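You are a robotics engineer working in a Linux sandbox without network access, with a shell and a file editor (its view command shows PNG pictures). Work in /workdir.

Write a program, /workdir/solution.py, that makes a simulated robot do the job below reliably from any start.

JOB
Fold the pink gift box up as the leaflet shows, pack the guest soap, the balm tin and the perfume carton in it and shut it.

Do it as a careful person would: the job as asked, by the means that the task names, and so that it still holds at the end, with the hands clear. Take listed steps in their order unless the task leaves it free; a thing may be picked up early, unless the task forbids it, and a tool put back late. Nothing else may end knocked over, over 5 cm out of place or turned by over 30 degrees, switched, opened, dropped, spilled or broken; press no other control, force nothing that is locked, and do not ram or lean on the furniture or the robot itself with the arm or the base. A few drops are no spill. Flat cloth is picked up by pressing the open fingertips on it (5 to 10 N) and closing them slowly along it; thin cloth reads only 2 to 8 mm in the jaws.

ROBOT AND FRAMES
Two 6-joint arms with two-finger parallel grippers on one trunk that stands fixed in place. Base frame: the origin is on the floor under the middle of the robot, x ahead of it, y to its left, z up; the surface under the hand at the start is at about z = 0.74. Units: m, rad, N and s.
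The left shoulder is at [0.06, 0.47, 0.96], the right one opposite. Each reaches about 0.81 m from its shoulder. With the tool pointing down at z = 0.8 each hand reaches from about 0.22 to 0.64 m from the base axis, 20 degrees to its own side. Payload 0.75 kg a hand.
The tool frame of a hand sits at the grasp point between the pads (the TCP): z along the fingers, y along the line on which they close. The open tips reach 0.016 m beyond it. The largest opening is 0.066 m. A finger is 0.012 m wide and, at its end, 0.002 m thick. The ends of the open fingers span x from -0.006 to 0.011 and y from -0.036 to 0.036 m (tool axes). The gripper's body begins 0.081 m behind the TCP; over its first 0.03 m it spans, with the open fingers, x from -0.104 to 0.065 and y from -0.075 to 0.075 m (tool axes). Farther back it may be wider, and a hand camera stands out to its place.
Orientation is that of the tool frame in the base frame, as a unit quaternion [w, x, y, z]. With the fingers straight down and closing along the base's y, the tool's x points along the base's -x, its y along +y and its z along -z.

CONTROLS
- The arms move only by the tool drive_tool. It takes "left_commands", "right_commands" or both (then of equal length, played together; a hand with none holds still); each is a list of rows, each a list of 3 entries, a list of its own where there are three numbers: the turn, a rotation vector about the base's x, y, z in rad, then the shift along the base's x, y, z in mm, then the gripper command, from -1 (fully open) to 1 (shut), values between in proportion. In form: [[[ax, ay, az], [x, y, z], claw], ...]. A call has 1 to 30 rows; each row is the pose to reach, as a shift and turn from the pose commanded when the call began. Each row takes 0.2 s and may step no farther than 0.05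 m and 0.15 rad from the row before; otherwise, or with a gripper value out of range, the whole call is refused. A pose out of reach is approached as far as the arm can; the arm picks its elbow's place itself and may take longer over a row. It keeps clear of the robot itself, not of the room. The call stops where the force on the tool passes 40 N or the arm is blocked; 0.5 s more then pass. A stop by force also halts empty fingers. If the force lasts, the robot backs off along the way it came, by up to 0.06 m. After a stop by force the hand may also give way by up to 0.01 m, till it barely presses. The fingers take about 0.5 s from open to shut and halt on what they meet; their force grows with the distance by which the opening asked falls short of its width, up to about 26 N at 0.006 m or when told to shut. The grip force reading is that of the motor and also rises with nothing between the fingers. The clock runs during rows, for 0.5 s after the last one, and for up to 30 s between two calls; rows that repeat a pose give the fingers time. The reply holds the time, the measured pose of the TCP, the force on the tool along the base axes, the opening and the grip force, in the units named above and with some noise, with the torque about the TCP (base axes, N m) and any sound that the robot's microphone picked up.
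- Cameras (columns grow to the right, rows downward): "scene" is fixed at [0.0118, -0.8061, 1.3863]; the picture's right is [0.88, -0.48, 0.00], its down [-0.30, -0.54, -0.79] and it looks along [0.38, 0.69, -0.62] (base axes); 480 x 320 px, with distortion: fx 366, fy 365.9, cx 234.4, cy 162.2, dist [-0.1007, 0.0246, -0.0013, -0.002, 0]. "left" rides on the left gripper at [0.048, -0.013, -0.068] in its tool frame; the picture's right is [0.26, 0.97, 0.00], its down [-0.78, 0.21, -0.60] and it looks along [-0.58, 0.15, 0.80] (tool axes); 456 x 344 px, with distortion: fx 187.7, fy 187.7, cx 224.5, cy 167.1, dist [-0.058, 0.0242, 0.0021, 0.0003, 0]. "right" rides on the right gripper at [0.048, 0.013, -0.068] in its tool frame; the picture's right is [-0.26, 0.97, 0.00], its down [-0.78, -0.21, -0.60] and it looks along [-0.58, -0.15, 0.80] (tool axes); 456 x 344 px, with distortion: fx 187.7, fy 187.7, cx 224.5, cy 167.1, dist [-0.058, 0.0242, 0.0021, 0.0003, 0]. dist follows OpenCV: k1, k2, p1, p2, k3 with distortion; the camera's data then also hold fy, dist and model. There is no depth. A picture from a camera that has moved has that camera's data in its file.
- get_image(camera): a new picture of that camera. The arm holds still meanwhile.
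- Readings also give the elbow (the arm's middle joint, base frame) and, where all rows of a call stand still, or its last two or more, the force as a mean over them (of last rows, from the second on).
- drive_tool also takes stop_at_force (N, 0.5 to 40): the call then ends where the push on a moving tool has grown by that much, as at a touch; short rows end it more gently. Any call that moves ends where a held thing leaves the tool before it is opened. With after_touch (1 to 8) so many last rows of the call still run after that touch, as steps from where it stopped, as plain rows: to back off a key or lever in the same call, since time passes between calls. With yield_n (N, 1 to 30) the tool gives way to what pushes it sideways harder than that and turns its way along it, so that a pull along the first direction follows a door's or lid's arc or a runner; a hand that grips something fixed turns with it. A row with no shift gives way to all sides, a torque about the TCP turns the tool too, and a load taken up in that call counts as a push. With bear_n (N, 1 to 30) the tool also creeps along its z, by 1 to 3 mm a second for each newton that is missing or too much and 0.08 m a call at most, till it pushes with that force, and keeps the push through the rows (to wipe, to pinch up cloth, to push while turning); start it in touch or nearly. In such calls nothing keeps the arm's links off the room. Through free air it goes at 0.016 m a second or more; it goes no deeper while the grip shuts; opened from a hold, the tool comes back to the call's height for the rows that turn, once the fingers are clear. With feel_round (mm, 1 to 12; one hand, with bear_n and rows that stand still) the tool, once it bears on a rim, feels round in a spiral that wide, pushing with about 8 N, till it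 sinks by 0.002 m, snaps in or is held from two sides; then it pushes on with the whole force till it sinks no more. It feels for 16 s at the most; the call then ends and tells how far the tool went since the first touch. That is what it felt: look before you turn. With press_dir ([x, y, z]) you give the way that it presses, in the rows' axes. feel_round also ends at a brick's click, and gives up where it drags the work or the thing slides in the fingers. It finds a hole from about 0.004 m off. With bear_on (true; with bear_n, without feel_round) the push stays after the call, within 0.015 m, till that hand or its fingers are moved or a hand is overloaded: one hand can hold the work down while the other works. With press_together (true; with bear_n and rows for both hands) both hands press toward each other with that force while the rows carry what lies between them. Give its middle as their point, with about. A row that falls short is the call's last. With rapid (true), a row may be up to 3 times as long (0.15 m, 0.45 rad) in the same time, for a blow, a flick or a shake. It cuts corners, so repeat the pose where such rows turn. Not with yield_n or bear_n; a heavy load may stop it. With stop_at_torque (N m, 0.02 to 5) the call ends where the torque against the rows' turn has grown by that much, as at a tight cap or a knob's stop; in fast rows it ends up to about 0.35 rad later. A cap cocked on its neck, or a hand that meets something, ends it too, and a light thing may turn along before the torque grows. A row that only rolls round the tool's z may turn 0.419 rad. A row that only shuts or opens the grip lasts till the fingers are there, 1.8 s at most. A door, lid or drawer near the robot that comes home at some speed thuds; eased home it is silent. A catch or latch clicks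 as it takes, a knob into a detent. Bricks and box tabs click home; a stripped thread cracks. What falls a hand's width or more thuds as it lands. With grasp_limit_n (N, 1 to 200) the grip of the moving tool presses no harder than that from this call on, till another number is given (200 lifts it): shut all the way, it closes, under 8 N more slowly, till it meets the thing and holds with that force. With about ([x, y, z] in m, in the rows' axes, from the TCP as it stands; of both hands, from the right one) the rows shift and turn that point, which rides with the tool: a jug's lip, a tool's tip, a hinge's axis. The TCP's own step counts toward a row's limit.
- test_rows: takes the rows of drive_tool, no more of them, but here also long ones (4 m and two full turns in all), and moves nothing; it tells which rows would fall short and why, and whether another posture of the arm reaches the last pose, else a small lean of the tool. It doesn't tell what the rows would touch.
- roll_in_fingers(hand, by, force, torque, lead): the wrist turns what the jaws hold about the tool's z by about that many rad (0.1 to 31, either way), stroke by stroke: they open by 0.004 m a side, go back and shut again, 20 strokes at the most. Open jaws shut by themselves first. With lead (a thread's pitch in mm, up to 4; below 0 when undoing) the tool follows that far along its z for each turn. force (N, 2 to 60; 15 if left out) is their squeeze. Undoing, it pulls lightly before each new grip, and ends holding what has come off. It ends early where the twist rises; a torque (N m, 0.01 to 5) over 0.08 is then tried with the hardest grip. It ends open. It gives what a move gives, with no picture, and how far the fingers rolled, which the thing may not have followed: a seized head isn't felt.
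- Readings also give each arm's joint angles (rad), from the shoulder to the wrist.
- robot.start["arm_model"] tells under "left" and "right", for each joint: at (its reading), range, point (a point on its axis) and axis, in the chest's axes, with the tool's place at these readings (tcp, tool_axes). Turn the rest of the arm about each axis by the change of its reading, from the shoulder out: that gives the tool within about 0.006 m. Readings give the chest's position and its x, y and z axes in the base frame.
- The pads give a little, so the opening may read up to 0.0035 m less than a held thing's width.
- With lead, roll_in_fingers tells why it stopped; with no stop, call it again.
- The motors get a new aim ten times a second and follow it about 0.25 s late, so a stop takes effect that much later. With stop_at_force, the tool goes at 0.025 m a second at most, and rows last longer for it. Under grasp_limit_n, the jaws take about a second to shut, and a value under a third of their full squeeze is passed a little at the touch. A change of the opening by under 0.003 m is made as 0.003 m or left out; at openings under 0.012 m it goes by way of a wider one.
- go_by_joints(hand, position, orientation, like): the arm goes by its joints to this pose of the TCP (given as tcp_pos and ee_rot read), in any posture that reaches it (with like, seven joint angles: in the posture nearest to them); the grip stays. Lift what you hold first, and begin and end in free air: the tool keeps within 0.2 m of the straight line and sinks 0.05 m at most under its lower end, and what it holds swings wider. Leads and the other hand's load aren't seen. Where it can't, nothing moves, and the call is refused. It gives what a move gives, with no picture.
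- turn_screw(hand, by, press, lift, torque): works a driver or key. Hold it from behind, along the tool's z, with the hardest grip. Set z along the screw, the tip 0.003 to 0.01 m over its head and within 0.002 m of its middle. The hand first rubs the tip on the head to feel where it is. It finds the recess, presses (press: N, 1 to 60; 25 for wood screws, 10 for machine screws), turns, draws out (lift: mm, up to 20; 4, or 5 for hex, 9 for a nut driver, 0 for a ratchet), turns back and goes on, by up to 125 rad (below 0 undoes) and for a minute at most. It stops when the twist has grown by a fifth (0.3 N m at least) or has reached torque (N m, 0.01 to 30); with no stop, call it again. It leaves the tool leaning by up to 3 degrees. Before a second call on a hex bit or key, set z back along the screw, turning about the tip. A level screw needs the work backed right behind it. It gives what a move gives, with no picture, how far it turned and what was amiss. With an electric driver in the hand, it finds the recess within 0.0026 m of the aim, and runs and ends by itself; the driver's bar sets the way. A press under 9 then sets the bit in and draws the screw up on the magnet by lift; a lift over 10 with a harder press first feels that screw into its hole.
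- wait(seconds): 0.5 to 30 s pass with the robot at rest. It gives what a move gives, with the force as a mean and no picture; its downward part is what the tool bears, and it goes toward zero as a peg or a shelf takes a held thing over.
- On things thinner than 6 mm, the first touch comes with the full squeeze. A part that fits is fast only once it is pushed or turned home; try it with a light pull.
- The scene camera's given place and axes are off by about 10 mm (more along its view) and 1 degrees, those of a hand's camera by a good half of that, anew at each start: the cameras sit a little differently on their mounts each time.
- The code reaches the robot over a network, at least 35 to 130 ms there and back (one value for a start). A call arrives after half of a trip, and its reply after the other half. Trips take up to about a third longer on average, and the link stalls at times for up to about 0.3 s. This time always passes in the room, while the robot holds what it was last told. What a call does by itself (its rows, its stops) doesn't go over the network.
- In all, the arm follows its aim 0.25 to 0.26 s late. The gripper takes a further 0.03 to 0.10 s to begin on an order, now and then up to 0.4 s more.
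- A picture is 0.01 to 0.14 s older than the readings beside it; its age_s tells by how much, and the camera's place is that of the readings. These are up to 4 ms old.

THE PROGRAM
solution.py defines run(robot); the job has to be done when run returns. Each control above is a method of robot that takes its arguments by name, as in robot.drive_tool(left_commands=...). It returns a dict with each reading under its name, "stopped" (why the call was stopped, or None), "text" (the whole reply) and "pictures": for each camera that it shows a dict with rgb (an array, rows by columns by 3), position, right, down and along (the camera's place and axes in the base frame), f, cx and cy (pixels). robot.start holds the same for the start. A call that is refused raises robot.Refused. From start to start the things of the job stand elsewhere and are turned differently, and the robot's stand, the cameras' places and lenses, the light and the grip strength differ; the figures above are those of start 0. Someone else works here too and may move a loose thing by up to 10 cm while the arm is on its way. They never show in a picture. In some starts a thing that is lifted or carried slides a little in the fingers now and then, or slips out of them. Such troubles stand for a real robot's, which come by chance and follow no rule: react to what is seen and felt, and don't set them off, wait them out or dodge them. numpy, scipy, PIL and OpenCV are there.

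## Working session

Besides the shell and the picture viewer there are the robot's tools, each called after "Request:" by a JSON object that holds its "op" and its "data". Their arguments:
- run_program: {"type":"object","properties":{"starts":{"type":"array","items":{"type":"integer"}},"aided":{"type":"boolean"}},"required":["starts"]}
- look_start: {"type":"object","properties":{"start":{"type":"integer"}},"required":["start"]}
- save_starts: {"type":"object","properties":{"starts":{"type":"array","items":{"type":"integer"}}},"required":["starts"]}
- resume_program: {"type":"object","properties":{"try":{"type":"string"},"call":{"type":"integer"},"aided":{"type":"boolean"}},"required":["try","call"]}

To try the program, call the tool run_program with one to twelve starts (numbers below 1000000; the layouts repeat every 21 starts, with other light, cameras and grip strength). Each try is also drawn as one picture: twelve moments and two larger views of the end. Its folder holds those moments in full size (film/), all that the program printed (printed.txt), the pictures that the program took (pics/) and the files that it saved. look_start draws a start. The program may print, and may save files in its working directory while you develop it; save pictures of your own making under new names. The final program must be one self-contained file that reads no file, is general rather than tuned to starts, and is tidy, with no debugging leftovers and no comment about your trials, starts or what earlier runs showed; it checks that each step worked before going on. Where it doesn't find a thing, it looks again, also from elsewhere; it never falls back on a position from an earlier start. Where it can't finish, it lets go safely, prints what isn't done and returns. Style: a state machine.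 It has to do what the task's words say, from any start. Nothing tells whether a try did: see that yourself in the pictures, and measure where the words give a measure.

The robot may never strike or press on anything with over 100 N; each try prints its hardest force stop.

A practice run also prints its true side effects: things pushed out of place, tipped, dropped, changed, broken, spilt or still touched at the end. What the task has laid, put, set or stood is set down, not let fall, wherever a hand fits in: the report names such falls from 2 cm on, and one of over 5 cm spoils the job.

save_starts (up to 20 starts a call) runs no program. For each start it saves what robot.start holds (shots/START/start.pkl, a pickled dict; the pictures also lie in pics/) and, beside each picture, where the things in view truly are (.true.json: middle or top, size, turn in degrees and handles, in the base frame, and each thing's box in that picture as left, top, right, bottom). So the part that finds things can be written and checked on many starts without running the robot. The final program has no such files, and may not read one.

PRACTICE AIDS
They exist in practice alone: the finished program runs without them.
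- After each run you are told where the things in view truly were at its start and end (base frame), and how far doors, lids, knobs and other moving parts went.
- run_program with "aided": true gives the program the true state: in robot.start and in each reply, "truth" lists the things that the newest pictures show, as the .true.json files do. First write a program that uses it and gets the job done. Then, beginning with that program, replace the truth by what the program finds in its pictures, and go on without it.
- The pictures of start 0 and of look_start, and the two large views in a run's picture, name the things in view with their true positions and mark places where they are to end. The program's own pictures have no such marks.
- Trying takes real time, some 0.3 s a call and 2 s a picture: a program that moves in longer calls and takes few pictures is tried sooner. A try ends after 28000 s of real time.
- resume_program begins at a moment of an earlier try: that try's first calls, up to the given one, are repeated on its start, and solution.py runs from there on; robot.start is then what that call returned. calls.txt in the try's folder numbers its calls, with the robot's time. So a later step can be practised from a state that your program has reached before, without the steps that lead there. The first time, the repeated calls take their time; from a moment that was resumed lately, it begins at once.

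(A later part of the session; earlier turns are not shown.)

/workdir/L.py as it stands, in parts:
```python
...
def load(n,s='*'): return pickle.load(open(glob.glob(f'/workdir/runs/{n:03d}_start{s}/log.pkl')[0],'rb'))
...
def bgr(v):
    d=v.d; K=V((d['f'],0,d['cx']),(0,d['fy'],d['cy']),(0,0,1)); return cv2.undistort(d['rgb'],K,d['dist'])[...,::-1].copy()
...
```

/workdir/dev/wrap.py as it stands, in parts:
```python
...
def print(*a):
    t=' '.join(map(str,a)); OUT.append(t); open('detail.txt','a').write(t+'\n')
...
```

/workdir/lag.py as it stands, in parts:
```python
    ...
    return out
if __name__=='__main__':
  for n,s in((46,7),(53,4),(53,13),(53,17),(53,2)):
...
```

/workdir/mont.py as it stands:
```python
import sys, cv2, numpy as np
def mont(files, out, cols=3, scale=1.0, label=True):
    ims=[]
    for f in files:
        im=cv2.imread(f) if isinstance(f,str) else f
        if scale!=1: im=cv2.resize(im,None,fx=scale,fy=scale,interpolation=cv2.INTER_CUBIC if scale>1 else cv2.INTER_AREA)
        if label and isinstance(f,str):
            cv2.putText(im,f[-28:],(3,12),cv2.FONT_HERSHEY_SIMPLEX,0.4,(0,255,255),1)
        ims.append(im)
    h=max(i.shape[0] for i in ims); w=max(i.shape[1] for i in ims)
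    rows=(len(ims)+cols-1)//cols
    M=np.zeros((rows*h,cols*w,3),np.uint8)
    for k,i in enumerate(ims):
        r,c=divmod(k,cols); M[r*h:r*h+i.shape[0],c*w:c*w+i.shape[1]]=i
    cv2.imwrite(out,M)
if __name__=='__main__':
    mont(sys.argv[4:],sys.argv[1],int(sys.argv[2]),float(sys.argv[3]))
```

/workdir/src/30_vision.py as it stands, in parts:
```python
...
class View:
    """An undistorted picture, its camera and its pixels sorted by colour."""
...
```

```bash
cd /workdir && cat src/30_vision.py
```

```text
# ---------------------------------------------------------------- seeing

# The table top as a grid of cells.
CELL = 4
GROUND = np.stack(np.meshgrid(np.arange(100., 900, CELL), np.arange(-760., 760, CELL), 0,
                              indexing="ij"), -1)[:, :, 0]
# The least share of a gift's pixels, glare aside, that have its colour.
OWN_COLOUR = {SOAP: 0.62, TIN: 0.35, CARTON: 0.45}


def camera_pose(picture):
    """The camera's place and axes as the picture's data give them."""
    u, _, vt = np.linalg.svd(V(picture["right"], picture["down"], picture["along"]).T)
    return 1000 * V(*picture["position"]) - TABLE, u @ vt


def grown(mask, size):
    """The mask widened by size pixels, or narrowed if size is negative."""
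    disc = cv2.getStructuringElement(cv2.MORPH_ELLIPSE, (2 * abs(size) + 1,) * 2)
    return (cv2.dilate if size > 0 else cv2.erode)(mask.astype(np.uint8), disc) > 0


def filled(mask):
    """The mask without its holes and its thin lines."""
    solid = np.uint8(grown(grown(mask, -1), 1))
    outlines = cv2.findContours(solid, cv2.RETR_EXTERNAL, cv2.CHAIN_APPROX_SIMPLE)[0]
    cv2.drawContours(solid, outlines, -1, 1, -1)
    return solid > 0


class View:
    """An undistorted picture, its camera and its pixels sorted by colour."""

    def __init__(self, picture, arm=None):
        self.arm = arm
        if arm:
            self.joints, self.width = arm.joints, arm.width
        self.eye, self.axes = arm.eye(arm.joints) if arm else camera_pose(picture)
        self.focus = V(picture["f"], picture.get("fy", picture["f"]))
        self.centre = V(picture["cx"], picture["cy"])
        lens = np.c_[np.r_[np.diag(self.focus), [[0, 0]]], np.r_[self.centre, 1]]
        rgb = cv2.undistort(np.float32(picture["rgb"]), lens, V(*picture.get("dist", [0] * 5)))
        self.shape = rgb.shape[:2]

        # Colours count relative to the blue table's, which cancels the camera's cast.
        smooth = cv2.GaussianBlur(rgb, (0, 0), 0.8)
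        self.glare = smooth.max(2) > 240
        r, g, b = cv2.split(np.log(smooth + 4))
        bluish = (b - r > 0.07) & (g > 3.8)
        red, blue, light = r - g, b - g, g
        cast = [np.median(c[bluish]) if bluish.sum() > 1500 else usual
                for c, usual in ((red, -0.12), (blue, 0.12), (light, 4.8))]
        red, blue, light = red - cast[0], blue - cast[1], light - cast[2]
        self.table = ((red - blue < np.minimum(0.15, 0.22 + 0.15 * light)) & (light > -1.1)
                      & (red < 0.13))
        self.pink = ((red > 0.27 - 0.15 * np.minimum(light, 0)) & (light > -0.8)
                     & (red + 2 * blue > 0.06) & (red - 2 * blue > 0.36))
        self.pale = ~self.table & ~self.pink & (light > -0.1)
        olive = (blue < -0.17) & (red + 0.2 * blue < 0.095) & (light > -0.5)
        golden = (blue < -0.3) & (red > 0.17) & (light > -1)
        cream = filled(self.pale | olive | golden)
        self.gifts = {SOAP: (blue < -0.08) & (red < 0.14), TIN: (blue < -0.12) & (red > 0.14),
                      CARTON: (red > 0.4) & (red - 2 * blue < 0.36) & (light < 0)}
        purple = filled(grown(grown(self.gifts[CARTON], 2), -2))
        self.blobs = {SOAP: cream, TIN: cream, CARTON: purple}
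        sharp = cv2.GaussianBlur(rgb, (0, 0), 0.6)
        self.grey = sharp.mean(2)
        self.redness = sharp[..., 0] - np.exp(cast[0]) * sharp[..., 1]

    def pixels(self, points, error=np.zeros(6)):
        """Where the points show, with the camera turned and shifted by error."""
        turn = rot(np.radians(error[:3]))
        return self.project((points - self.eye - error[3:]) @ turn @ self.axes)

    def project(self, points):
        return points[..., :2] / np.maximum(points[..., 2:], 5) * self.focus + self.centre

    def hit(self, pixels, height):
        """Where the rays through the pixels come down to a height."""
        rays = ((pixels - self.centre) / self.focus) @ self.axes[:, :2].T + self.axes[:, 2]
        return self.eye + rays * (height - self.eye[2]) / np.minimum(rays[..., 2:], -1e-3)

    def correct(self, error):
        self.eye, self.axes = self.eye + error[3:], rot(np.radians(error[:3])) @ self.axes

    def cover(self, solids, zoom=1, error=np.zeros(6)):
        """The pixels that convex solids, given by their corners, cover."""
        mask = np.zeros(np.multiply(self.shape, zoom), np.uint8)
        corners = np.int32(16 * ((self.pixels(np.vstack(solids), error) + 0.5) * zoom - 0.5))
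        for part in np.split(corners, np.cumsum([len(solid) for solid in solids[:-1]], dtype=int)):
            cv2.fillConvexPoly(mask, cv2.convexHull(part), 1, shift=4)
        return mask.view(bool)

    def support(self, solids, good, bad):
        """How many more good pixels than bad ones the solids cover."""
        mask = self.cover(solids)
        return np.count_nonzero(mask & good) - np.count_nonzero(mask & bad)

    def from_above(self, image, height=0):
        """An image's values on the grid of the table, for things of that height."""
        at = np.float32(self.pixels(GROUND + height * UP))
        return cv2.remap(np.float32(image), at, None, cv2.INTER_LINEAR)


def sample(image, pixels, order=1):
    return map_coordinates(image, [pixels[..., 1], pixels[..., 0]], order=order)


def across(project, points, along, outward):
    """The pixels of edge points and the unit vectors there that lead out across the edge."""
    pixels = project(points)
    normals = unit(project(points + 0.1 * along) - pixels)[:, ::-1] * V(1, -1)
    side = np.sum(normals * (project(points + 0.1 * outward) - pixels), 1, keepdims=True)
    return pixels, np.where(side < 0, -normals, normals)


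def find_edges(image, inside, outside, pixels, normals, reach):
    """Where along each normal the image falls from an inside pixel to an outside one."""
    steps = np.arange(-reach - 3, reach + 3.1, 0.5)
    line = pixels[:, None] + steps[:, None] * normals[:, None]
    values = sample(image, line)
    fall = values[:, 4:-6] - values[:, 6:-4]
    before, here, after = fall[:, :-2], fall[:, 1:-1], fall[:, 2:]
    merit = (here * (here >= before) * (here > after) / (1 + (steps[6:-6] / reach) ** 2)
             * sample(inside, line[:, 2:-10], 0) * sample(outside, line[:, 12:], 0))
    best = np.arange(len(line)), merit.argmax(1)
    found = merit[best] > 2
    vertex = 0.25 * (before - after) / (before + after - 2 * here - 1e-6)
    shift = steps[6:-6][best[1]] + vertex[best]
    return found, (pixels + shift[:, None] * normals)[found], normals[found]


def climb(score, x, steps, halvings=3):
    """Raise score(x) by trying steps along each coordinate, ever shorter ones."""
    best, moves = score(x), np.diag(np.asarray(steps, float))
    for _ in range(halvings):
        before = -np.inf
        while best > before:
            before = best
            for move in np.r_[moves, -moves]:
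                value = score(x + move)
                if value > best:
                    best, x = value, x + move
        moves = moves / 2
    return best, x


def refine(errors, x, prior, spread, scale, noise):
    """One robust Gauss-Newton step; values with no spread stay as they are."""
    free = spread > 0
    e = errors(x)
    J = np.transpose([(errors(x + 1e-3 * d) - e) / 1e-3 for d in np.diag(spread)[free]])
    away, step = (x - prior)[free] / spread[free], np.zeros(free.sum())
    for _ in range(6):
        weighted = J.T / (1 + ((e + J @ step) / scale) ** 2) / noise ** 2
        step = -np.linalg.solve(weighted @ J + np.eye(len(step)), weighted @ e + away)
    return x + step @ np.diag(spread)[free]


def outline_marks(view, box, error, reach):
    """Match the model's outline with the edges between card and table in a view."""
    points, turns = box.edges()
    along, face = np.einsum("nij,nj->ni", turns, EDGE_ALONG), turns[..., 2]
    pixels, normals = across(lambda p: view.pixels(p, error), points, along, np.cross(along, face))
    free = ~sample(view.cover(box.polygons(), 3, error), (pixels + normals + 0.5) * 3 - 0.5, 0)
    # The outline runs along the outer face of upright card and along the top of level card.
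    outer = np.sign(np.sum((view.pixels(points + face, error) - pixels) * normals, 1))
    depth = CARD / 2 * outer * (1 - face[:, 2] ** 2) + 1.1 * face[:, 2] * np.abs(face[:, 2])
    pixels = view.pixels(points + depth[:, None] * face, error)
    found, pixels, normals = find_edges(view.redness, view.pink, view.table,
                                        pixels[free], normals[free], reach)
    index = np.flatnonzero(free)[found]
    return index, depth[index, None], pixels, normals


def fit_outline(views, box, spread, camera_spread, reaches):
    """Fit the box and the cameras to the outline: the box, the cameras' errors, the matches."""
    size = len(box.values)
    x = prior = np.r_[box.values, np.zeros(6 * len(views))]
    spread = np.r_[spread, np.tile(np.repeat(camera_spread, 3), len(views))]

    def errors(x):
        (points, turns), cameras = Box(x[:size]).edges(), x[size:].reshape(-1, 6)
        return np.concatenate([
            np.sum((view.pixels(points[i] + depth * turns[i, :, 2], error) - pixels) * normals, 1)
            for view, error, (i, depth, pixels, normals) in zip(views, cameras, marks)])

    for reach in reaches:
        marks = [outline_marks(view, Box(x[:size]), error, reach)
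                 for view, error in zip(views, x[size:].reshape(-1, 6))]
        x = refine(errors, x, prior, spread, reach / 3, reach * 0.7)
    return Box(x[:size]), x[size:].reshape(-1, 6), np.count_nonzero(np.abs(errors(x)) < 1)


def find_blank(views):
    """The flat blank's rough place, from its shape alone."""
    votes = sum(view.from_above(1.0 * view.pink - view.table - view.pale) for view in views)
    best = -np.inf, None
    for yaw in range(-180, 180, 6):
        shape = np.zeros((129, 129), np.float32)
        for corners in Box((0, 0, yaw)).polygons():
            cv2.fillPoly(shape, [np.int32(corners[:, 1::-1] / CELL + 64.5)], 1)
        match = cv2.filter2D(votes, -1, shape, borderType=cv2.BORDER_CONSTANT)
        if match.max() > best[0]:
            best = match.max(), GROUND.reshape(-1, 3)[match.argmax()] + V(0, 0, yaw)
    return Box(best[1])


def locate_camera(view, blank):
    """Put the view's camera where the flat blank shows it to be; tell if that worked."""
    seen = climb(lambda place: view.support(Box(place).polygons(), view.pink, view.table),
                 blank.place, (24, 24, 6))[1]
    turn = Rz(blank.place[2] - seen[2])
    view.eye = turn @ (view.eye - seen * V(1, 1, 0)) + blank.place * V(1, 1, 0)
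    view.axes = turn @ view.axes
    camera_spread = (4, 20) if view.arm else (1, 15)
    _, errors, matches = fit_outline([view], blank, 0 * blank.values, camera_spread,
                                     (18, 12, 8, 5, 3, 2, 2))
    view.correct(errors[0])
    return matches > 90 and misfit([view], blank) < 0.02


def misfit(views, box, leaflet=None):
    """The share of the model's pixels in which the views contradict it."""
    wrong = right = 0
    for view in views:
        mask = view.cover(box.polygons())
        pink = view.pink if leaflet is None else view.pink & ~view.cover([placed(LEAFLET, leaflet)])
        labels = cv2.connectedComponents(np.uint8(grown(pink, -1)))[1]
        card = np.isin(labels, labels[mask]) & (labels > 0)
        wrong += np.count_nonzero(grown(mask, -2) & view.table | card & ~grown(mask, 2))
        right += np.count_nonzero(mask & view.pink)
    return (wrong + 10) / (right + 10)


def measure_box(views, box, unsure, search=False):
    """Fit the box to the views; of the creases, only the unsure ones may have changed much."""
    def score(values):
        polygons = Box(values).polygons()
        return sum(view.support(polygons, view.pink, view.table) for view in views)

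    def slide(values, shifts):
        def score_at(place):
            return score(np.r_[place, values[3:]])

        place = max((values[:3] + shift for shift in shifts), key=score_at)
        return np.r_[climb(score_at, place, (12, 12, 4))[1], values[3:]]

    far = product(range(-120, 121, 30), range(-120, 121, 30), range(-45, 46, 15))
    values = slide(box.values, far if search else [ZERO])
    spread = np.r_[30, 30, 10, np.full(len(PANELS) - 1, 2.0)]
    for index in (PANEL_INDEX[name] + 2 for name in unsure):
        tries = np.tile(values, (17, 1))
        tries[1:, index] = np.arange(0, 121, 8)
        values = max(tries, key=lambda v: score(v) - 2 * abs(v[index] - box.values[index]))
        spread[index] = 15
    fitted = fit_outline(views, Box(slide(values, [ZERO])), spread, (0.15, 0.7), (8, 5, 3, 2, 2))[0]
    return Box(np.where(spread > 2, fitted.values, box.values))


def finger_edges(arm, width):
    """Points on the fingers' outline in the tool frame, with the way along and out."""
    edges = []
    for s, (back, front, tip, slope, flare) in ((arm.side, (-2.37, 7.44, 17.25, 0.102, 0.249)),
                                                (-arm.side, (-2.48, 7.29, 17.75, 0.203, 0.199))):
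        corner, outer = V(back, s * width / 2, tip), V(front, s * (width / 2 + 2), tip)
        for start, along, outward, distances in (
                (corner, V(-slope, 0, -1), V(-1, 0, 0), np.arange(2, 40, 3)),
                (corner, V(1, 0, 0), UP, np.linspace(2, 8, 6)),
                (outer, V(0.27, s * flare, -1), V(1, s, 0), np.arange(4, 32, 2.5))):
            edges += [(start + d * along, along, outward) for d in distances]
    return np.array(edges).transpose(1, 0, 2)


def finger_errors(arm, views, reach):
    """Find the fingers' outline; gives a function that tells how far a camera mount misses it."""
    def project(points, error=arm.mount_error):
        eye, axes = arm.eye_in_hand(error)
        return views[0].project((points - eye) @ axes)

    marks = []
    for view in views:
        points, along, outward = finger_edges(arm, view.width)
        behind = view.table | view.pink | view.pale
        dark = view.grey < 0.6 * np.median(view.grey[behind])
        found, pixels, normals = find_edges(-view.grey, dark, behind & ~dark,
                                            *across(project, points, along, outward), reach)
        marks.append((points[found], pixels, normals))
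    points, pixels, normals = map(np.vstack, zip(*marks))
    return lambda error: np.sum((project(points, error) - pixels) * normals, 1)


OFFSET_SPREAD = np.radians([0.9, 0.7, 0.7, 2.5, 2, 2.5])
MOUNT_SPREAD = V(0.6, 0.6, 0.6, 4, 4, 4)


def fit_mount(arm, views):
    """Find how the camera sits on the hand from where the fingers show."""
    for reach in (24, 16, 10, 6, 4, 3):
        arm.mount_error = refine(finger_errors(arm, views, reach), arm.mount_error, 0,
                                 MOUNT_SPREAD, reach / 3, reach)


def fit_arms(arms, sightings):
    """Fit the joints' offsets and the cameras' mounts to where the cameras were found.

    sightings holds a list for each place that the blank has had, the present one last:
    the views with their cameras' poses in the box frame. Gives the blank and the typical miss.
    """
    fingers = [finger_errors(arm, [view for group in sightings for view, _, _ in group
                                   if view.arm is arm][-6:], 3) for arm in arms]

    def misses(x):
        for arm, values in zip(arms, x[:24].reshape(2, 12)):
            arm.offset, arm.mount_error = values[:6], values[6:]
        out = []
        for group, place in zip(sightings, x[24:].reshape(-1, 3)):
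            for view, eye, axes in group:
                p, R = view.arm.eye(view.joints)
                ahead = placed(V(eye + 130 * axes[:, 2]), place)[0] - p - 130 * R[:, 2]
                out.append(np.r_[3 * np.degrees(rotvec(Rz(place[2]) @ axes @ R.T)), ahead])
        return np.ravel(out)

    def errors(x):
        return np.concatenate([misses(x)] + [f(arm.mount_error) for f, arm in zip(fingers, arms)])

    def place_from(view, eye, axes):
        p, R = view.arm.eye(view.joints)
        turn = R @ axes.T
        return V(*(p - turn @ eye)[:2], np.degrees(np.arctan2(turn[1, 0], turn[0, 0])))

    places = np.ravel([place_from(*group[0]) for group in sightings])
    x = np.r_[np.ravel([(arm.offset, arm.mount_error) for arm in arms]), places]
    spread = np.r_[np.tile(np.r_[OFFSET_SPREAD, MOUNT_SPREAD], 2), [200] * len(places)]
    for scale in (30, 10, 4, 2, 2):
        x = refine(errors, x, np.r_[np.zeros(24), places], spread, scale, 1)
    return Box(x[-3:]), np.percentile(np.abs(misses(x)), 80)


def find_leaflet(views, blank, room):
    """The leaflet's place, from the part of the table that it hides; None if there is none."""
    classes = []
    for view in views:
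        spots = view.hit(np.dstack(np.indices(view.shape)[::-1]), 0)
        printed = view.pale | view.pink & ~view.cover(blank.polygons())
        classes.append((view, printed & (room.on_table(spots) > 0)))

    def score(place):
        return sum(view.support([placed(LEAFLET, place)], printed, view.table)
                   for view, printed in classes)

    guesses = np.array(list(product(range(480, 800, 60), range(-400, 401, 100), (-35, 0, 35))))
    support, place = climb(score, max(guesses, key=score), (32, 32, 12), 5)
    return place if support > 3000 else None


def find_table(views):
    """The table top as far as it has been seen: rows (a, b, c) of a x + b y + c < 0."""
    seen = np.zeros(GROUND.shape[:2], bool)
    for view in views:
        steep = norm(GROUND - view.eye, axis=2) < 2.6 * view.eye[2]
        seen |= steep & grown(view.from_above(grown(view.table, -1)) > 0.5, -4)
    return ConvexHull(GROUND[grown(seen, 4)][:, :2]).equations


def fit_gift(views, gift, place):
    """Fit a gift's outline near a place: how well it fits (up to 1) and its place."""
    classes = [(view, view.blobs[gift], ~view.blobs[gift] & (view.table | view.pink))
               for view in views]
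    corners = gift_corners(gift)

    def score(place):
        return sum(view.support([placed(corners, place)], good, bad) for view, good, bad in classes)

    starts = [place + V(0, 0, turn) for turn in ((0,) if gift is TIN else (0, 45, 90, 135))]
    fits = [climb(score, start, (8, 8, 12), 5) for start in starts]
    support, place = max(fits, key=lambda fit: fit[0])
    area = sum(np.count_nonzero(view.cover([placed(corners, place)])) for view in views)
    return support / (area + 20), place


def find_gift(views, gift, room, likeness=0.58):
    """The place of the blob on the table that is most like the gift, if any is like it enough."""
    best = likeness, None
    for view in views:
        count, labels, stats, middles = cv2.connectedComponentsWithStats(np.uint8(view.blobs[gift]))
        own = np.bincount(labels[view.gifts[gift] & ~view.glare], minlength=count)
        shares = own / (np.bincount(labels[~view.glare], minlength=count) + 1)
        for area, share, middle in zip(stats[1:, 4], shares[1:], middles[1:]):
            if area < 60 or share < OWN_COLOUR[gift]:
                continue
            place = view.hit(middle, gift.height / 2)
            size = np.count_nonzero(view.cover([placed(gift_corners(gift), place)]))
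            if room.free(place) > 0 and 0.5 * size < area < 1.6 * size:
                quality, place = fit_gift([view], gift, place)
                mask = view.cover([placed(gift_corners(gift), place)])
                around = (view.table | view.pink)[grown(mask, 4) & ~grown(mask, 2)]
                quality -= (1 - around.mean()) / 2 + norm(place[:2] - view.eye[:2]) / 4000
                if quality > best[0]:
                    best = quality, place
    return best[1]
```

```bash
cd /workdir && cat dev/wrap.py dev/x1.py L.py replay.py sm.py mk.sh; ls runs/064_start114/pics/*.png | tail -42 | tr '\n' ' '
```

```text
# ======== development only ========
import pickle, glob, time, copy, traceback
np.set_printoptions(precision=1,suppress=True,linewidth=200)
import builtins
OUT=[]
def print(*a):
    t=' '.join(map(str,a)); OUT.append(t); open('detail.txt','a').write(t+'\n')
LOG=[]; TRUTH={}; SNAP={}; LAST={}
def tplace(t): return V(t['centre'][0]*1000,t['centre'][1]*1000,t['yaw'])
def tname(n): return 'pink gift box '+({'front':'front wall','top':'wall top','inner':'inner wall','back':'back wall','flap':'lid flap'}.get(n,n) if isinstance(n,str) else ('right ' if n[1]>0 else 'left ')+n[0].replace('wing','lid wing'))
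def short(n): return n if isinstance(n,str) else ''.join(w[0] for w in n[0].split())+'+-'[n[1]<0]
def note(r):
    LAST.update({k:v for k,v in r.items() if k!='pictures'})
    for t in r.get('truth') or []: TRUTH[t['name']]=t
    if r.get('heard'): print('   heard',r['heard'])
    if r.get('stopped'): print('   STOP',r['stopped'][:110],[f'{f.name}:{f.lineno}' for f in traceback.extract_stack()[-8:-4]])
_call=Rig.call
def call(self,tool,**k):
    r=_call(self,tool,**k); note(r); LOG.append(dict(tool=tool,k=k,r=r,truth=dict(TRUTH))); return r
Rig.call=call
def key(r): return (round(r['clock'],1),tuple(r['left_tcp_pos']))
_step=Job.step
def step(self):
    robot=self.rig.robot; self.rig.robot=None; s=self.sightings
    if not globals().get('SIGHT'): self.sightings=[]
    SNAP[key(LAST)]=pickle.dumps(freeze(self)); self.rig.robot=robot; self.sightings=s
    print(f'[{len(LOG)}] {LAST["clock"]:.1f} {self.state}')
    if self.state==globals().get('STOP'): return 'done'
    try: return _step(self)
    except GiveUp: raise
    except Exception as e:
        print('EXC',repr(e),[f'{f.name}:{f.lineno}' for f in traceback.extract_tb(e.__traceback__)][-6:]); raise
Job.step=step
def tbox(T=TRUTH): return Box(np.r_[tplace(T['pink gift box']),[T.get(tname(p.name),{}).get('now',0) for p in PANELS[1:]]])
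SEEN={}
def state():
    if 'pink gift box' not in TRUTH: return ''
    b=tbox(); t=TRUTH['pink gift box']; o=''
    for n,v in [('@',tuple(int(round(x)) for x in b.place)),('tilt',t.get('tilt'))]+[(short(p.name),round(b[p.name])) for p in PANELS[1:]]:
        if SEEN.get(n,0)!=v and (n in('@','tilt') or abs(SEEN.get(n,0)-v)>1): o+=f' {n}={v}'.replace(', ',','); SEEN[n]=v
    return o
_mb=measure_box
def measure_box(views,box,unsure,search=False):
    b=_mb(views,box,unsure,search); m=misfit(views,b,JOB.room.leaflet)
    LOG[-1]['look']=dict(cams=[(v.eye,v.axes) for v in views],prior=box.values.copy(),unsure=list(unsure),search=search,out=b.values.copy())
    if 'pink gift box' in TRUTH:
        t=tbox(); e=wrap(b.values-t.values)
        print(f'  LOOK err{e[:3]} mis {m:.3f}',' '.join(f'{short(p.name)} {b[p.name]:.0f}/{t[p.name]:.0f}' for p in PANELS[1:] if (p.name in unsure and not search) or abs(b[p.name]-t[p.name])>4),'|'+state())
    else: print(f'  LOOK {b.place} mis {m:.3f}',' '.join(f'{short(n)} {b[n]:.0f}' for n in unsure))
    return b
_mis=misfit
def misfit(views,box,leaflet=None):
    m=_mis(views,box,leaflet)
    if traceback.extract_stack()[-2].name=='check_box': print(f'.{len(LOG)-1} hovermis {m:.3f}')
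    return m
_cal=fit_arms
def fit_arms(arms,s):
    b,m=_cal(arms,s); print('  CAL',[len(g) for g in s],round(m,2),b.place-(tbox().place if TRUTH else 0),*[np.degrees(a.offset) for a in arms]); return b,m
_fg=find_gift
def find_gift(v,g,room,*a):
    p=_fg(v,g,room,*a)
    if v: print('  GIFT',g.name,p,'' if p is None or g.name not in TRUTH else wrap(p-tplace(TRUTH[g.name]),V(1e4,1e4,180)))
    return p
_move=Rig.move
def move(self,ways,*a,**k):
    try: _move(self,ways,*a,**k)
    finally:
        f=[x for x in traceback.extract_stack()[:-1] if x.name not in('go','work','work_both')][-1]; o=f'    .{len(LOG)-1} {f.name}:{f.lineno}'
        pl=JOB.box.place if JOB.box else ZERO; B=Rz(pl[2])
        for arm in ways:
            P,G=arm.pose(),arm.goal(); o+=f' {arm.name[0]}{(P.p+TIP*P.R[:,2]-pl*V(1,1,0))@B} e{(P.p+TIP*P.R[:,2]-G.p-TIP*G.R[:,2])@B} w{arm.width:.1f}'
        print(' '.join(o.split()).replace('[ ','['),'|'+state())
Rig.move=move
def freeze(o):
    import io
    class P(pickle.Pickler):
        def persistent_id(s,x): return x.__name__ if isinstance(x,type) and globals().get(x.__name__) is x else ('G',x.name) if isinstance(x,Gift) else None
    f=io.BytesIO(); P(f).dump(o); return f.getvalue()
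def thaw(b):
    import io
    class U(pickle.Unpickler):
        def persistent_load(s,n): return globals()[n] if isinstance(n,str) else [g for g in GIFTS if g.name==n[1]][0]
    return U(io.BytesIO(b)).load()
def run(robot):
    note(robot.start); LOG.append(dict(tool='start',r=robot.start,truth=dict(TRUTH))); t0=time.process_time()
    if robot.start['clock']>0:
        FROM=globals()['FROM']
        if not isinstance(FROM,str): FROM=min(FROM,key=lambda f:min(abs(k[0]-robot.start['clock']) for k in pickle.load(open(f'/workdir/runs/{f}/snap.pkl','rb'))))
        S=pickle.load(open(f'/workdir/runs/{FROM}/snap.pkl','rb')); k=min(S,key=lambda k:abs(k[0]-robot.start['clock'])); print('resume',k,robot.start['clock'])
        job=thaw(pickle.loads(S[k])); job.rig.robot=robot; LAST.setdefault('left_tcp_pos',k[1])
        if 'AT' in globals(): job.state=AT
        n=max(int(l.split()[0]) for l in open(f'/workdir/runs/{FROM}/calls.txt') if float(l.split()[1])<=robot.start['clock']+0.01); LOG.extend([dict(tool='old')]*n)
        if 'fix' in globals(): fix(job)
    else: job=Job(robot)
    globals()['JOB']=job
    try:
        job.run()
        if 'after' in globals(): after(job)
    except Exception as e:
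        print('EXC',repr(e),[f'{f.name}:{f.lineno}' for f in traceback.extract_tb(e.__traceback__)][-6:])
    finally:
        print('calls',len(LOG),'pics',sum(l['tool']=='get_image' for l in LOG),'cpu',round(time.process_time()-t0),'clock',LAST['clock'])
        builtins.print('\n'.join([o for o in OUT if o[0]!='.'][-2:]))
        job.rig.robot=None; SNAP[(1e9,0)]=pickle.dumps(freeze(job)) if globals().get('KEEP') else None
        pickle.dump(LOG,open('log.pkl','wb')); pickle.dump(SNAP,open('snap.pkl','wb'))
import glob,json,pickle,time,sys,os
for _f in sorted(glob.glob('/workdir/src/*.py')): exec(compile(open(_f).read(),_f,'exec'))
from mont import mont
np.set_printoptions(precision=1,suppress=True,linewidth=200)
def load(n,s='*'): return pickle.load(open(glob.glob(f'/workdir/runs/{n:03d}_start{s}/log.pkl')[0],'rb'))
def shot(i):
    S=pickle.load(open(f'/workdir/shots/{i}/start.pkl','rb')); T={}
    for f in glob.glob(f'/workdir/shots/{i}/pics/*.true.json'):
        for t in json.load(open(f))['things']: T[t['name']]=t
    return S,T
def tplace(t): return V(t['centre'][0]*1000,t['centre'][1]*1000,t['yaw'])
def views_of(L,arms=None):
    arms=arms or [Arm(h,L[0]['r']) for h in('right','left')]; vs=[]
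    for l in L[1:]:
        for a in arms: a.read(l['r'])
        for c,d in l['r']['pictures'].items(): v=View(d,{a.name:a for a in arms}.get(c)); v.d=d; v.truth=l['truth']; vs.append(v)
    return arms,vs
def bgr(v):
    d=v.d; K=V((d['f'],0,d['cx']),(0,d['fy'],d['cy']),(0,0,1)); return cv2.undistort(d['rgb'],K,d['dist'])[...,::-1].copy()
def classes(v):
    im=bgr(v)//2
    for m,c in((v.table,(160,80,0)),(v.pink,(120,60,255)),(v.paper,(255,255,255)),(v.gifts[SOAP],(0,255,0)),(v.gifts[TIN],(0,220,255)),(v.gifts[CARTON],(255,0,200))): im[m]=c
    return im
def draw(v,polys,im=None,z=1,err=np.zeros(6),col=(0,255,0)):
    im=cv2.resize(bgr(v),None,fx=z,fy=z,interpolation=cv2.INTER_CUBIC) if im is None else im
    cv2.polylines(im,[np.int32(16*((v.pixels(p,err)+.5)*z-.5)) for p in polys],True,col,1,cv2.LINE_AA,4); return im
def tname(n): return 'pink gift box '+({'front':'front wall','top':'wall top','inner':'inner wall','back':'back wall','flap':'lid flap'}.get(n,n) if isinstance(n,str) else ('right ' if n[1]>0 else 'left ')+n[0].replace('wing','lid wing'))
def short(n): return n if isinstance(n,str) else ''.join(w[0] for w in n[0].split())+'+-'[n[1]<0]
def tbox(T): return Box(np.r_[tplace(T['pink gift box']),[T.get(tname(p.name),{}).get('now',0) for p in PANELS[1:]]])
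def look_at(L,i):
    """views and data of the look that ended at or before call i"""
    i=min(i,len(L)-1)
    while 'look' not in L[i]: i-=1
    k=L[i]['look']; vs=[]; j=i
    for eye,axes in k['cams'][::-1]:
        while L[j]['tool']!='get_image': j-=1
        d=list(L[j]['r']['pictures'].values())[0]; v=View(d); v.d=d; v.eye,v.axes=eye,axes; vs.insert(0,v); j-=1
    return vs,k,L[i]['truth']
_src=open('/workdir/dev/wrap.py').read()
exec(_src[_src.index('def thaw'):_src.index('def run(')])
def job_at(n,s,clock):
    S=pickle.load(open(f'/workdir/runs/{n:03d}_start{s}/snap.pkl','rb'))
    return thaw(pickle.loads(S[min(S,key=lambda k:abs(k[0]-clock))]))
import sys,pickle,glob,numpy as np,traceback
import solution as S
L=pickle.load(open(f'runs/{int(sys.argv[1]):03d}_start{sys.argv[2]}/log.pkl','rb'))
def flat(x):
    if isinstance(x,dict): return [v for k in sorted(x) for v in flat(x[k])]
    if isinstance(x,(list,tuple)): return [v for y in x for v in flat(y)]
    return [hash(x)%1000 if isinstance(x,str) else float(x)]
class R:
    Refused=type('Refused',(Exception,),{})
    start=L[0]['r']; i=0
    def __getattr__(s,tool):
        def f(**k):
            R.i+=1; l=L[R.i]; a,b=flat(k),flat(l['k'])
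            where=[x.name for x in traceback.extract_stack()[3:-3] if x.name not in('step','go','work','move','run')]
            if l['tool']!=tool: print(R.i,'TOOL',tool,l['tool'],where); sys.stdout.flush(); import os; os._exit(0)
            if len(a)!=len(b): print(R.i,'len',len(a),len(b),where)
            elif np.abs(np.subtract(a,b)).max()>0.02: print(R.i,round(np.abs(np.subtract(a,b)).max(),2),where)
            return l['r']
        return f
S.Job.let_go_=S.Job.let_go
def lg(s):
    if sys.exc_info()[0]: traceback.print_exc(limit=-3)
    s.let_go_()
S.Job.let_go=lg
S.run(R()); print(R.i,len(L))
from L import *
# sm.py RUN START call ... (triples): show what contradicts the model
a=sys.argv[1:]; ims=[]
for n,s,i in zip(a[::3],a[1::3],a[2::3]):
    vs,k,T=look_at(load(int(n),s),int(i)); b=Box(k['out'])
    for v in vs:
        mask=v.cover(b.polygons()); labels=cv2.connectedComponents(np.uint8(grown(v.pink,-1)))[1]
        card=np.isin(labels,labels[mask])&(labels>0); im=draw(v,b.polygons())
        im[grown(mask,-2)&v.table]=(0,255,255); im[card&~grown(mask,2)]=(0,0,255); ims.append(im)
mont(ims,'view/a.png',2,1)
#!/bin/bash
# usage: mk.sh files... -> solution.py
python3 - "$@" <<'P'
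import sys
open('/workdir/solution.py','w').write('\n\n\n'.join(t for t in (open(f).read().strip('\n') for f in sys.argv[1:]) if t)+'\n')
P
python3 -m py_compile /workdir/solution.py
runs/064_start114/pics/228_left.png runs/064_start114/pics/230_left.png runs/064_start114/pics/237_right.png runs/064_start114/pics/238_left.png runs/064_start114/pics/240_right.png runs/064_start114/pics/241_left.png runs/064_start114/pics/244_left.png runs/064_start114/pics/250_right.png runs/064_start114/pics/251_left.png runs/064_start114/pics/253_right.png runs/064_start114/pics/264_right.png runs/064_start114/pics/265_left.png runs/064_start114/pics/267_left.png runs/064_start114/pics/275_right.png runs/064_start114/pics/276_left.png runs/064_start114/pics/278_right.png runs/064_start114/pics/289_right.png runs/064_start114/pics/290_left.png runs/064_start114/pics/292_left.png runs/064_start114/pics/300_right.png runs/064_start114/pics/301_left.png runs/064_start114/pics/303_right.png runs/064_start114/pics/314_right.png runs/064_start114/pics/315_left.png runs/064_start114/pics/317_left.png runs/064_start114/pics/325_right.png runs/064_start114/pics/326_left.png runs/064_start114/pics/328_right.png runs/064_start114/pics/339_right.png runs/064_start114/pics/340_left.png runs/064_start114/pics/342_left.png runs/064_start114/pics/349_right.png runs/064_start114/pics/350_left.png runs/064_start114/pics/352_right.png runs/064_start114/pics/363_right.png runs/064_start114/pics/364_left.png runs/064_start114/pics/366_left.png runs/064_start114/pics/374_right.png runs/064_start114/pics/375_left.png runs/064_start114/pics/377_left.png runs/064_start114/pics/384_right.png runs/064_start114/pics/385_left.png 
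```

```bash
cd /workdir && P=runs/064_start114/pics; python3 mont.py /tmp/a.png 3 1 $P/240_right.png $P/241_left.png $P/244_left.png $P/250_right.png $P/251_left.png $P/253_right.png $P/264_right.png $P/265_left.png $P/267_left.png; cat dev/x1.py; cat tr.sh d.sh
```

```text
#!/bin/bash
for d in /workdir/runs/$(printf %03d $1)_start*; do echo "== $(basename $d) $(tail -1 $d/detail.txt)"; grep -v '^\.' $d/detail.txt | awk '/^\[/{l=$1} /Trouble|EXC|Gave/{print l, $0}' | cut -c1-130; done
#!/bin/bash
# d.sh RUN START [from to]: overview, or details between two calls
f=$(ls /workdir/runs/$(printf %03d $1)_start$2/detail.txt)
if [ -z "$3" ]; then grep -v '^\.' $f; else awk -v a=$3 -v b=$4 '{ if (match($0,/^[.[][0-9]+/)) n=substr($0,2,RLENGTH-1)+0; if (n>=a && n<=b) print }' $f; fi
```

View /tmp/a.png

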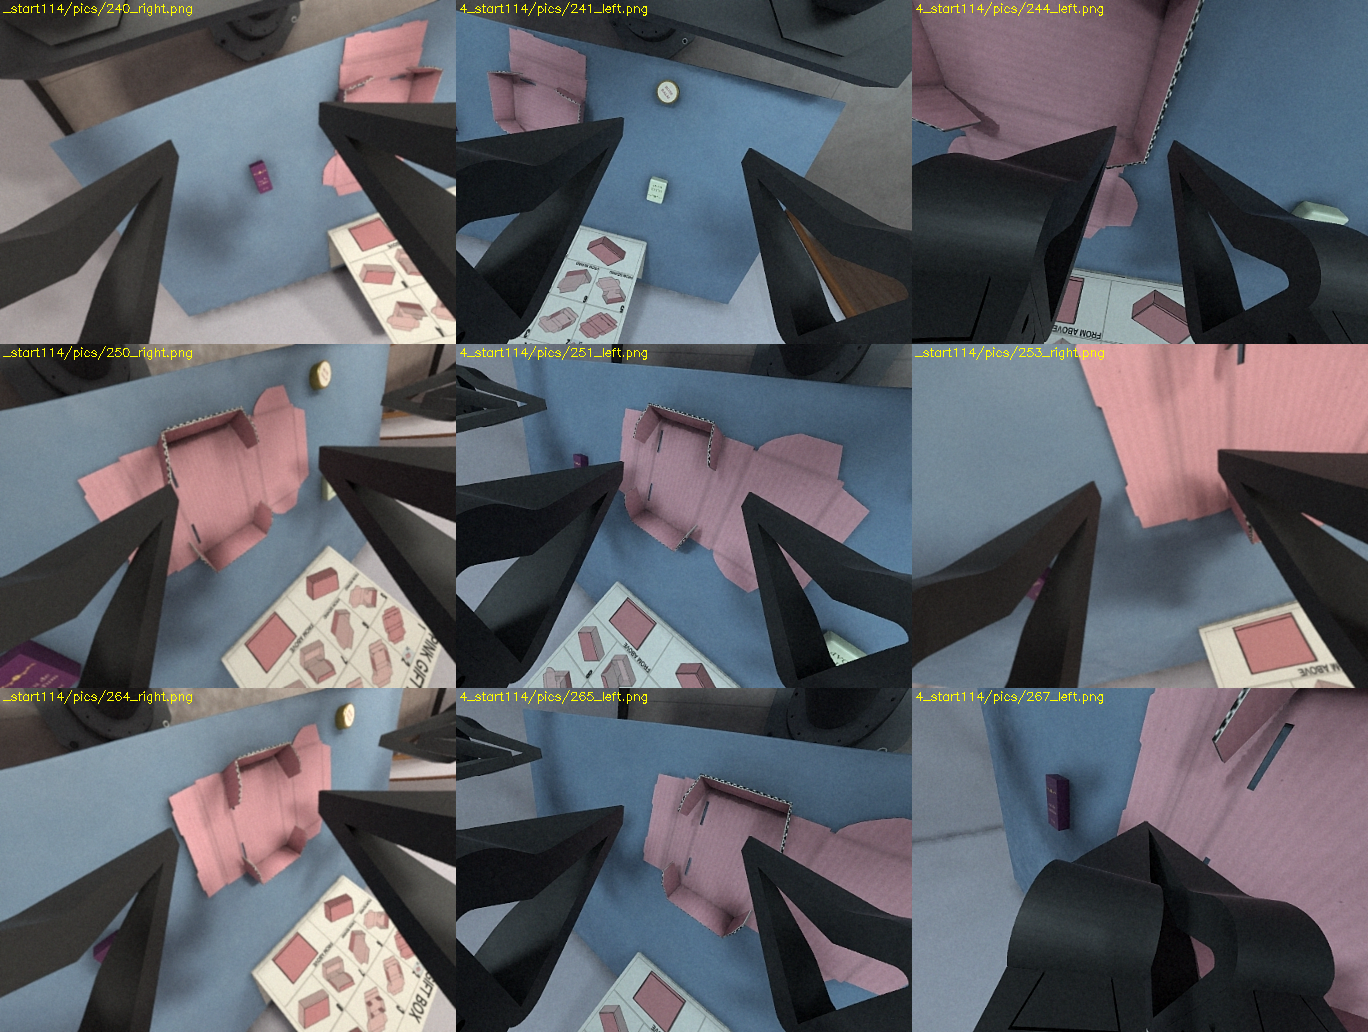

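```bash
cd /workdir && cat > cls.py <<'E'
from L import *
def pic(f):
    d=json.load(open(f.replace('.png','.json'))); d['rgb']=cv2.imread(f)[...,::-1].copy(); d['dist']=np.array(d['dist']); v=View(d); v.d=d; return v
def cl(v):
    im=bgr(v)//2
    for m,c in((v.table,(160,80,0)),(v.pink,(120,60,255)),(v.pale,(255,255,255))): im[m]=c
    return im
if __name__=='__main__':
    ims=[]
    for f in sys.argv[1:]:
        v=pic(f); ims+=[bgr(v),cl(v)]
    mont(ims,'/tmp/a.png',4,1,False)
E
cat runs/064_start114/pics/267_left.json; P=runs/064_start114/pics; python3 cls.py $P/267_left.png $P/265_left.png $P/244_left.png $P/292_left.png
```

```text
{"position": [0.3557, -0.0163, 0.8827], "right": [-0.307, 0.6823, -0.6635], "down": [0.7679, 0.5894, 0.2508], "along": [0.5623, -0.4325, -0.7049], "f": 187.7, "cx": 224.5, "cy": 167.1, "fy": 187.7, "dist": [-0.058, 0.0242, 0.0021, 0.0003, 0], "model": "radial", "age_s": 0.037}
```

View /tmp/a.png

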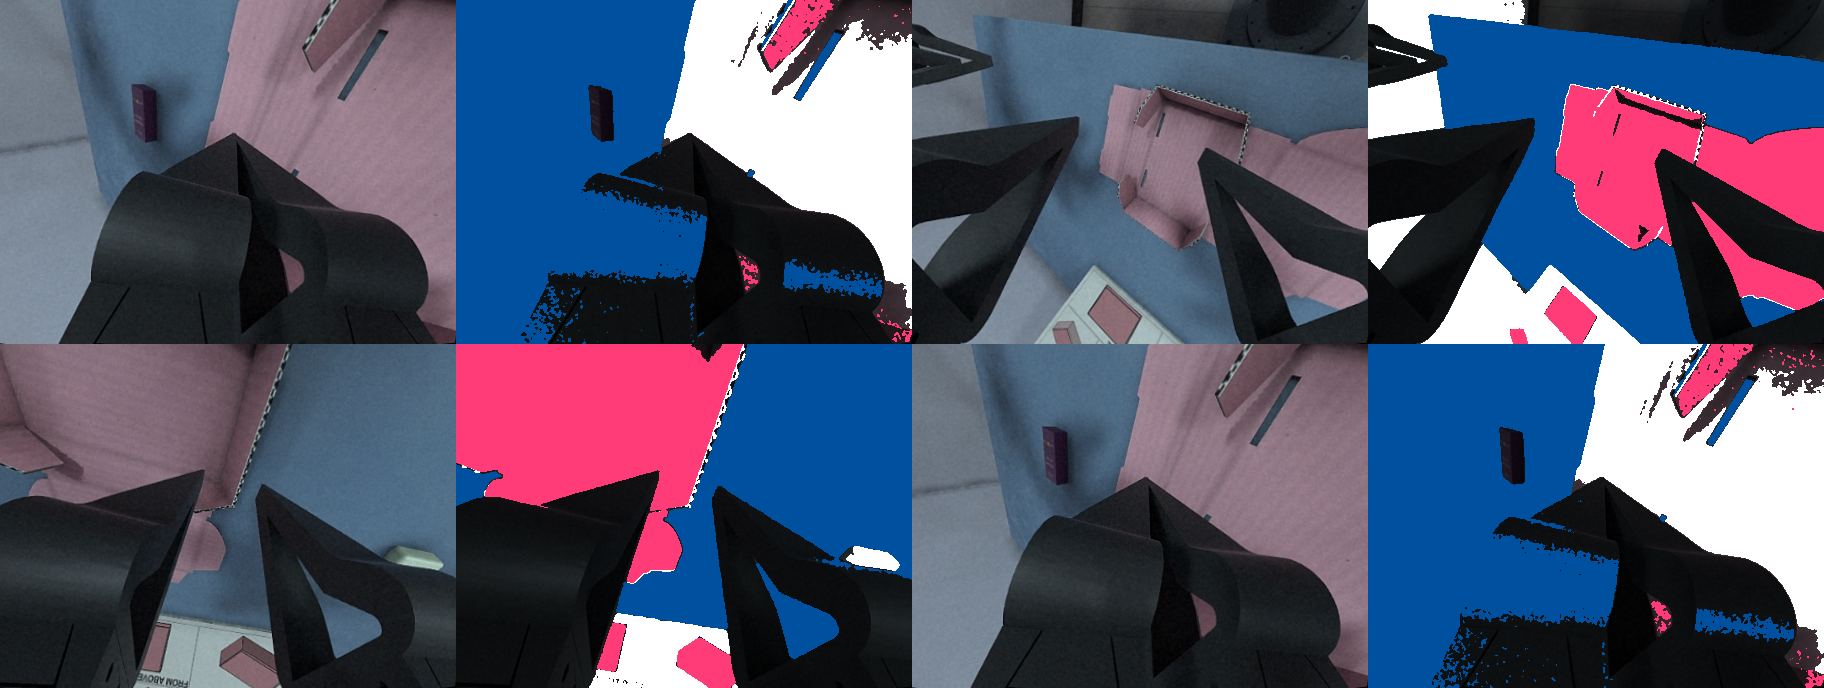

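```bash
cd /workdir; ls runs | wc -l; ls runs | sed 's/_.*//' | uniq -c | tail -14; du -sh runs; nproc; cat > cast.py <<'E'
import glob,cv2,numpy as np,pickle,sys
def chans(f):
    rgb=np.float32(cv2.imread(f)[...,::-1]); s=cv2.GaussianBlur(rgb,(0,0),0.8)
    return cv2.split(np.log(s+4))
def old(r,g,b):
    m=(b-r>0.07)&(g>3.8)
    return [np.median(c[m]) if m.sum()>1500 else np.nan for c in (r-g,b-g,g)]+[m.sum()]
def new(r,g,b):
    x=np.where(g>3.8,b-r,-9); top=np.partition(x.ravel(),-1500)[-1500]
    m=x>top-0.15
    return [np.median(c[m]) for c in (r-g,b-g,g)]+[m.sum(),top]
out={}
for d in sorted(glob.glob('runs/06[234]_*')):
    for cam in('left','right','scene'):
        fs=sorted(glob.glob(f'{d}/pics/*_{cam}.png')); R=[]
        for f in fs:
            c=chans(f); R.append(old(*c)+new(*c))
        out[d,cam]=fs,np.array(R)
pickle.dump(out,open('/tmp/cast.pkl','wb'))
E
time python3 cast.py; python3 - <<'E'
import pickle,numpy as np
np.set_printoptions(precision=2,suppress=True,linewidth=200)
o=pickle.load(open('/tmp/cast.pkl','rb'))
for (d,c),(fs,R) in o.items():
    if c=='scene': continue
    m=np.median(R[:,4:7],0)
    print(d[-3:],c[0],m,'old',np.nanmax(abs(R[:,:2]-m[:2]),0),int(np.isnan(R[:,0]).sum()),'new',abs(R[:,4:6]-m[:2]).max(0),'light',(R[:,6].min()-m[2]).round(2),(R[:,6].max()-m[2]).round(2),int(R[:,7].min()))
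E
```

```text
122
      1 051
      1 052
      4 053
      1 054
      1 055
      8 056
      8 057
     12 058
      1 059
      1 060
      1 061
      9 062
     12 063
      9 064
11G	runs
2
t10 l [-0.11  0.14  4.66] old [0.02 0.02] 0 new [0.02 0.02] light -0.12 0.19 10602
t10 r [-0.16  0.15  4.86] old [0.02 0.01] 0 new [0.01 0.02] light -0.52 0.15 5023
t13 l [-0.11  0.12  5.  ] old [0.03 0.02] 0 new [0.03 0.02] light -0.28 0.23 14437
t13 r [-0.08  0.12  4.71] old [0.02 0.02] 0 new [0.03 0.02] light -0.13 0.19 3141
t15 l [-0.13  0.12  4.95] old [0.02 0.01] 0 new [0.02 0.01] light -0.21 0.17 15170
t15 r [-0.12  0.1   4.89] old [0.04 0.02] 0 new [0.04 0.02] light -0.24 0.18 2557
t18 l [-0.07  0.12  4.99] old [0.02 0.01] 0 new [0.02 0.01] light -0.24 0.1 12967
t18 r [-0.07  0.1   4.97] old [0.01 0.01] 0 new [0.01 0.01] light -0.24 0.15 17919
rt2 l [-0.11  0.1   4.94] old [0.02 0.01] 0 new [0.02 0.01] light -0.16 0.13 11395
rt2 r [-0.1   0.12  5.06] old [0.02 0.01] 1 new [0.15 0.11] light -0.26 0.11 21547
t21 l [-0.08  0.14  4.71] old [0.02 0.03] 0 new [0.02 0.03] light -0.23 0.13 11020
t21 r [-0.12  0.15  4.79] old [0.04 0.02] 0 new [0.05 0.02] light -0.21 0.17 2879
t24 l [-0.13  0.15  4.94] old [0.02 0.02] 0 new [0.02 0.02] light -0.2 0.18 12545
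t24 r [-0.09  0.12  4.9 ] old [0.04 0.02] 0 new [0.04 0.02] light -0.19 0.3 5423
t33 l [-0.12  0.12  5.  ] old [0.02 0.01] 0 new [0.02 0.01] light -0.22 0.19 5614
t33 r [-0.1   0.11  4.92] old [0.01 0.01] 1 new [0.15 0.11] light -0.19 0.21 15986
rt7 l [-0.11  0.11  4.89] old [0.03 0.02] 0 new [0.03 0.02] light -0.19 0.16 13227
rt7 r [-0.16  0.12  4.99] old [0.02 0.01] 1 new [0.16 0.12] light -0.24 0.17 15645
100 l [-0.14  0.12  4.82] old [0.03 0.02] 0 new [0.03 0.02] light -0.2 0.1 13164
100 r [-0.11  0.13  4.8 ] old [0.03 0.01] 0 new [0.03 0.01] light -0.28 0.2 4273
101 l [-0.09  0.1   4.9 ] old [0.03 0.02] 0 new [0.03 0.02] light -0.26 0.2 13085
101 r [-0.12  0.11  4.83] old [0.04 0.02] 0 new [0.04 0.03] light -0.19 0.37 2298
102 l [-0.1   0.08  4.8 ] old [0.02 0.01] 0 new [0.02 0.01] light -0.24 0.2 15360
102 r [-0.12  0.1   5.07] old [0.01 0.01] 0 new [0.01 0.01] light -0.33 0.15 4065
103 l [-0.08  0.1   4.78] old [0.02 0.01] 0 new [0.02 0.01] light -0.25 0.11 13456
103 r [-0.12  0.1   4.89] old [0.04 0.02] 0 new [0.06 0.03] light -0.25 0.16 3295
104 l [-0.09  0.12  4.8 ] old [0.03 0.02] 0 new [0.03 0.02] light -0.25 0.13 14384
104 r [-0.12  0.14  4.69] old [0.03 0.02] 0 new [0.03 0.02] light -0.16 0.26 7022
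105 l [-0.11  0.14  5.13] old [0.02 0.02] 0 new [0.02 0.02] light -0.32 0.1 10268
105 r [-0.11  0.12  5.03] old [0.03 0.02] 0 new [0.04 0.02] light -0.29 0.19 5528
106 l [-0.13  0.12  4.73] old [0.02 0.02] 0 new [0.02 0.02] light -0.19 0.24 13463
106 r [-0.12  0.13  4.92] old [0.02 0.01] 1 new [0.17 0.12] light -0.32 0.19 11410
107 l [-0.16  0.14  4.9 ] old [0.03 0.02] 0 new [0.03 0.01] light -0.3 0.18 10900
107 r [-0.14  0.1   4.96] old [0.02 0.01] 1 new [0.17 0.14] light -0.23 0.17 13832
108 l [-0.12  0.11  4.89] old [0.02 0.02] 0 new [0.02 0.02] light -0.21 0.19 13096
108 r [-0.13  0.13  4.79] old [0.03 0.02] 0 new [0.03 0.02] light -0.22 0.36 3971
109 l [-0.07  0.11  4.71] old [0.02 0.02] 0 new [0.02 0.02] light -0.17 0.16 13510
109 r [-0.08  0.09  4.77] old [0.02 0.01] 1 new [0.17 0.12] light -0.27 0.29 17537
110 l [-0.13  0.17  4.96] old [0.03 0.02] 0 new [0.03 0.02] light -0.21 0.13 14406
110 r [-0.06  0.12  5.03] old [0.01 0.01] 1 new [0.15 0.11] light -0.33 0.13 19084
111 l [-0.1   0.13  4.8 ] old [0.03 0.02] 0 new [0.03 0.02] light -0.19 0.17 11027
111 r [-0.14  0.14  4.85] old [0.04 0.03] 0 new [0.16 0.12] light -0.43 0.25 16408
112 l [-0.11  0.11  4.88] old [0.03 0.02] 0 new [0.03 0.02] light -0.2 0.18 13277
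112 r [-0.09  0.12  4.94] old [0.03 0.01] 0 new [0.03 0.01] light -0.46 0.14 2630
113 l [-0.07  0.13  4.97] old [0.01 0.01] 0 new [0.01 0.01] light -0.18 0.15 9353
113 r [-0.05  0.1   5.02] old [0.02 0.02] 0 new [0.06 0.1 ] light -0.13 0.53 7070
114 l [-0.28  0.2   4.68] old [0.17 0.11] 0 new [0.01 0.01] light -0.29 0.13 22260
114 r [-0.14  0.09  4.94] old [0.01 0.02] 0 new [0.01 0.02] light -0.14 0.14 29849
115 l [-0.12  0.14  4.91] old [0.02 0.02] 0 new [0.02 0.02] light -0.22 0.17 12985
115 r [-0.1   0.1   5.01] old [0.01 0.01] 1 new [0.15 0.11] light -0.28 0.13 21408
116 l [-0.13  0.17  4.82] old [0.02 0.02] 0 new [0.02 0.01] light -0.18 0.12 11426
116 r [-0.1   0.13  4.89] old [0.02 0.01] 1 new [0.17 0.11] light -0.21 0.35 16248
117 l [-0.12  0.1   4.83] old [0.03 0.02] 0 new [0.03 0.02] light -0.25 0.2 5979
117 r [-0.12  0.13  4.77] old [0.03 0.02] 0 new [0.04 0.02] light -0.21 0.17 2726
118 l [-0.12  0.11  4.91] old [0.03 0.02] 0 new [0.03 0.02] light -0.23 0.21 14662
118 r [-0.12  0.11  4.96] old [0.03 0.02] 0 new [0.03 0.02] light -0.13 0.3 4271
119 l [-0.09  0.09  4.9 ] old [0.01 0.01] 0 new [0.01 0.01] light -0.19 0.15 12078
119 r [-0.14  0.13  5.01] old [0.03 0.02] 1 new [0.16 0.12] light -0.29 0.11 18173
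120 l [-0.07  0.11  4.85] old [0.02 0.01] 0 new [0.02 0.01] light -0.22 0.23 12582
120 r [-0.08  0.09  4.93] old [0.04 0.02] 0 new [0.14 0.09] light -0.17 0.25 5420
real	0m44.314s
user	0m41.482s
sys	0m1.843s
```

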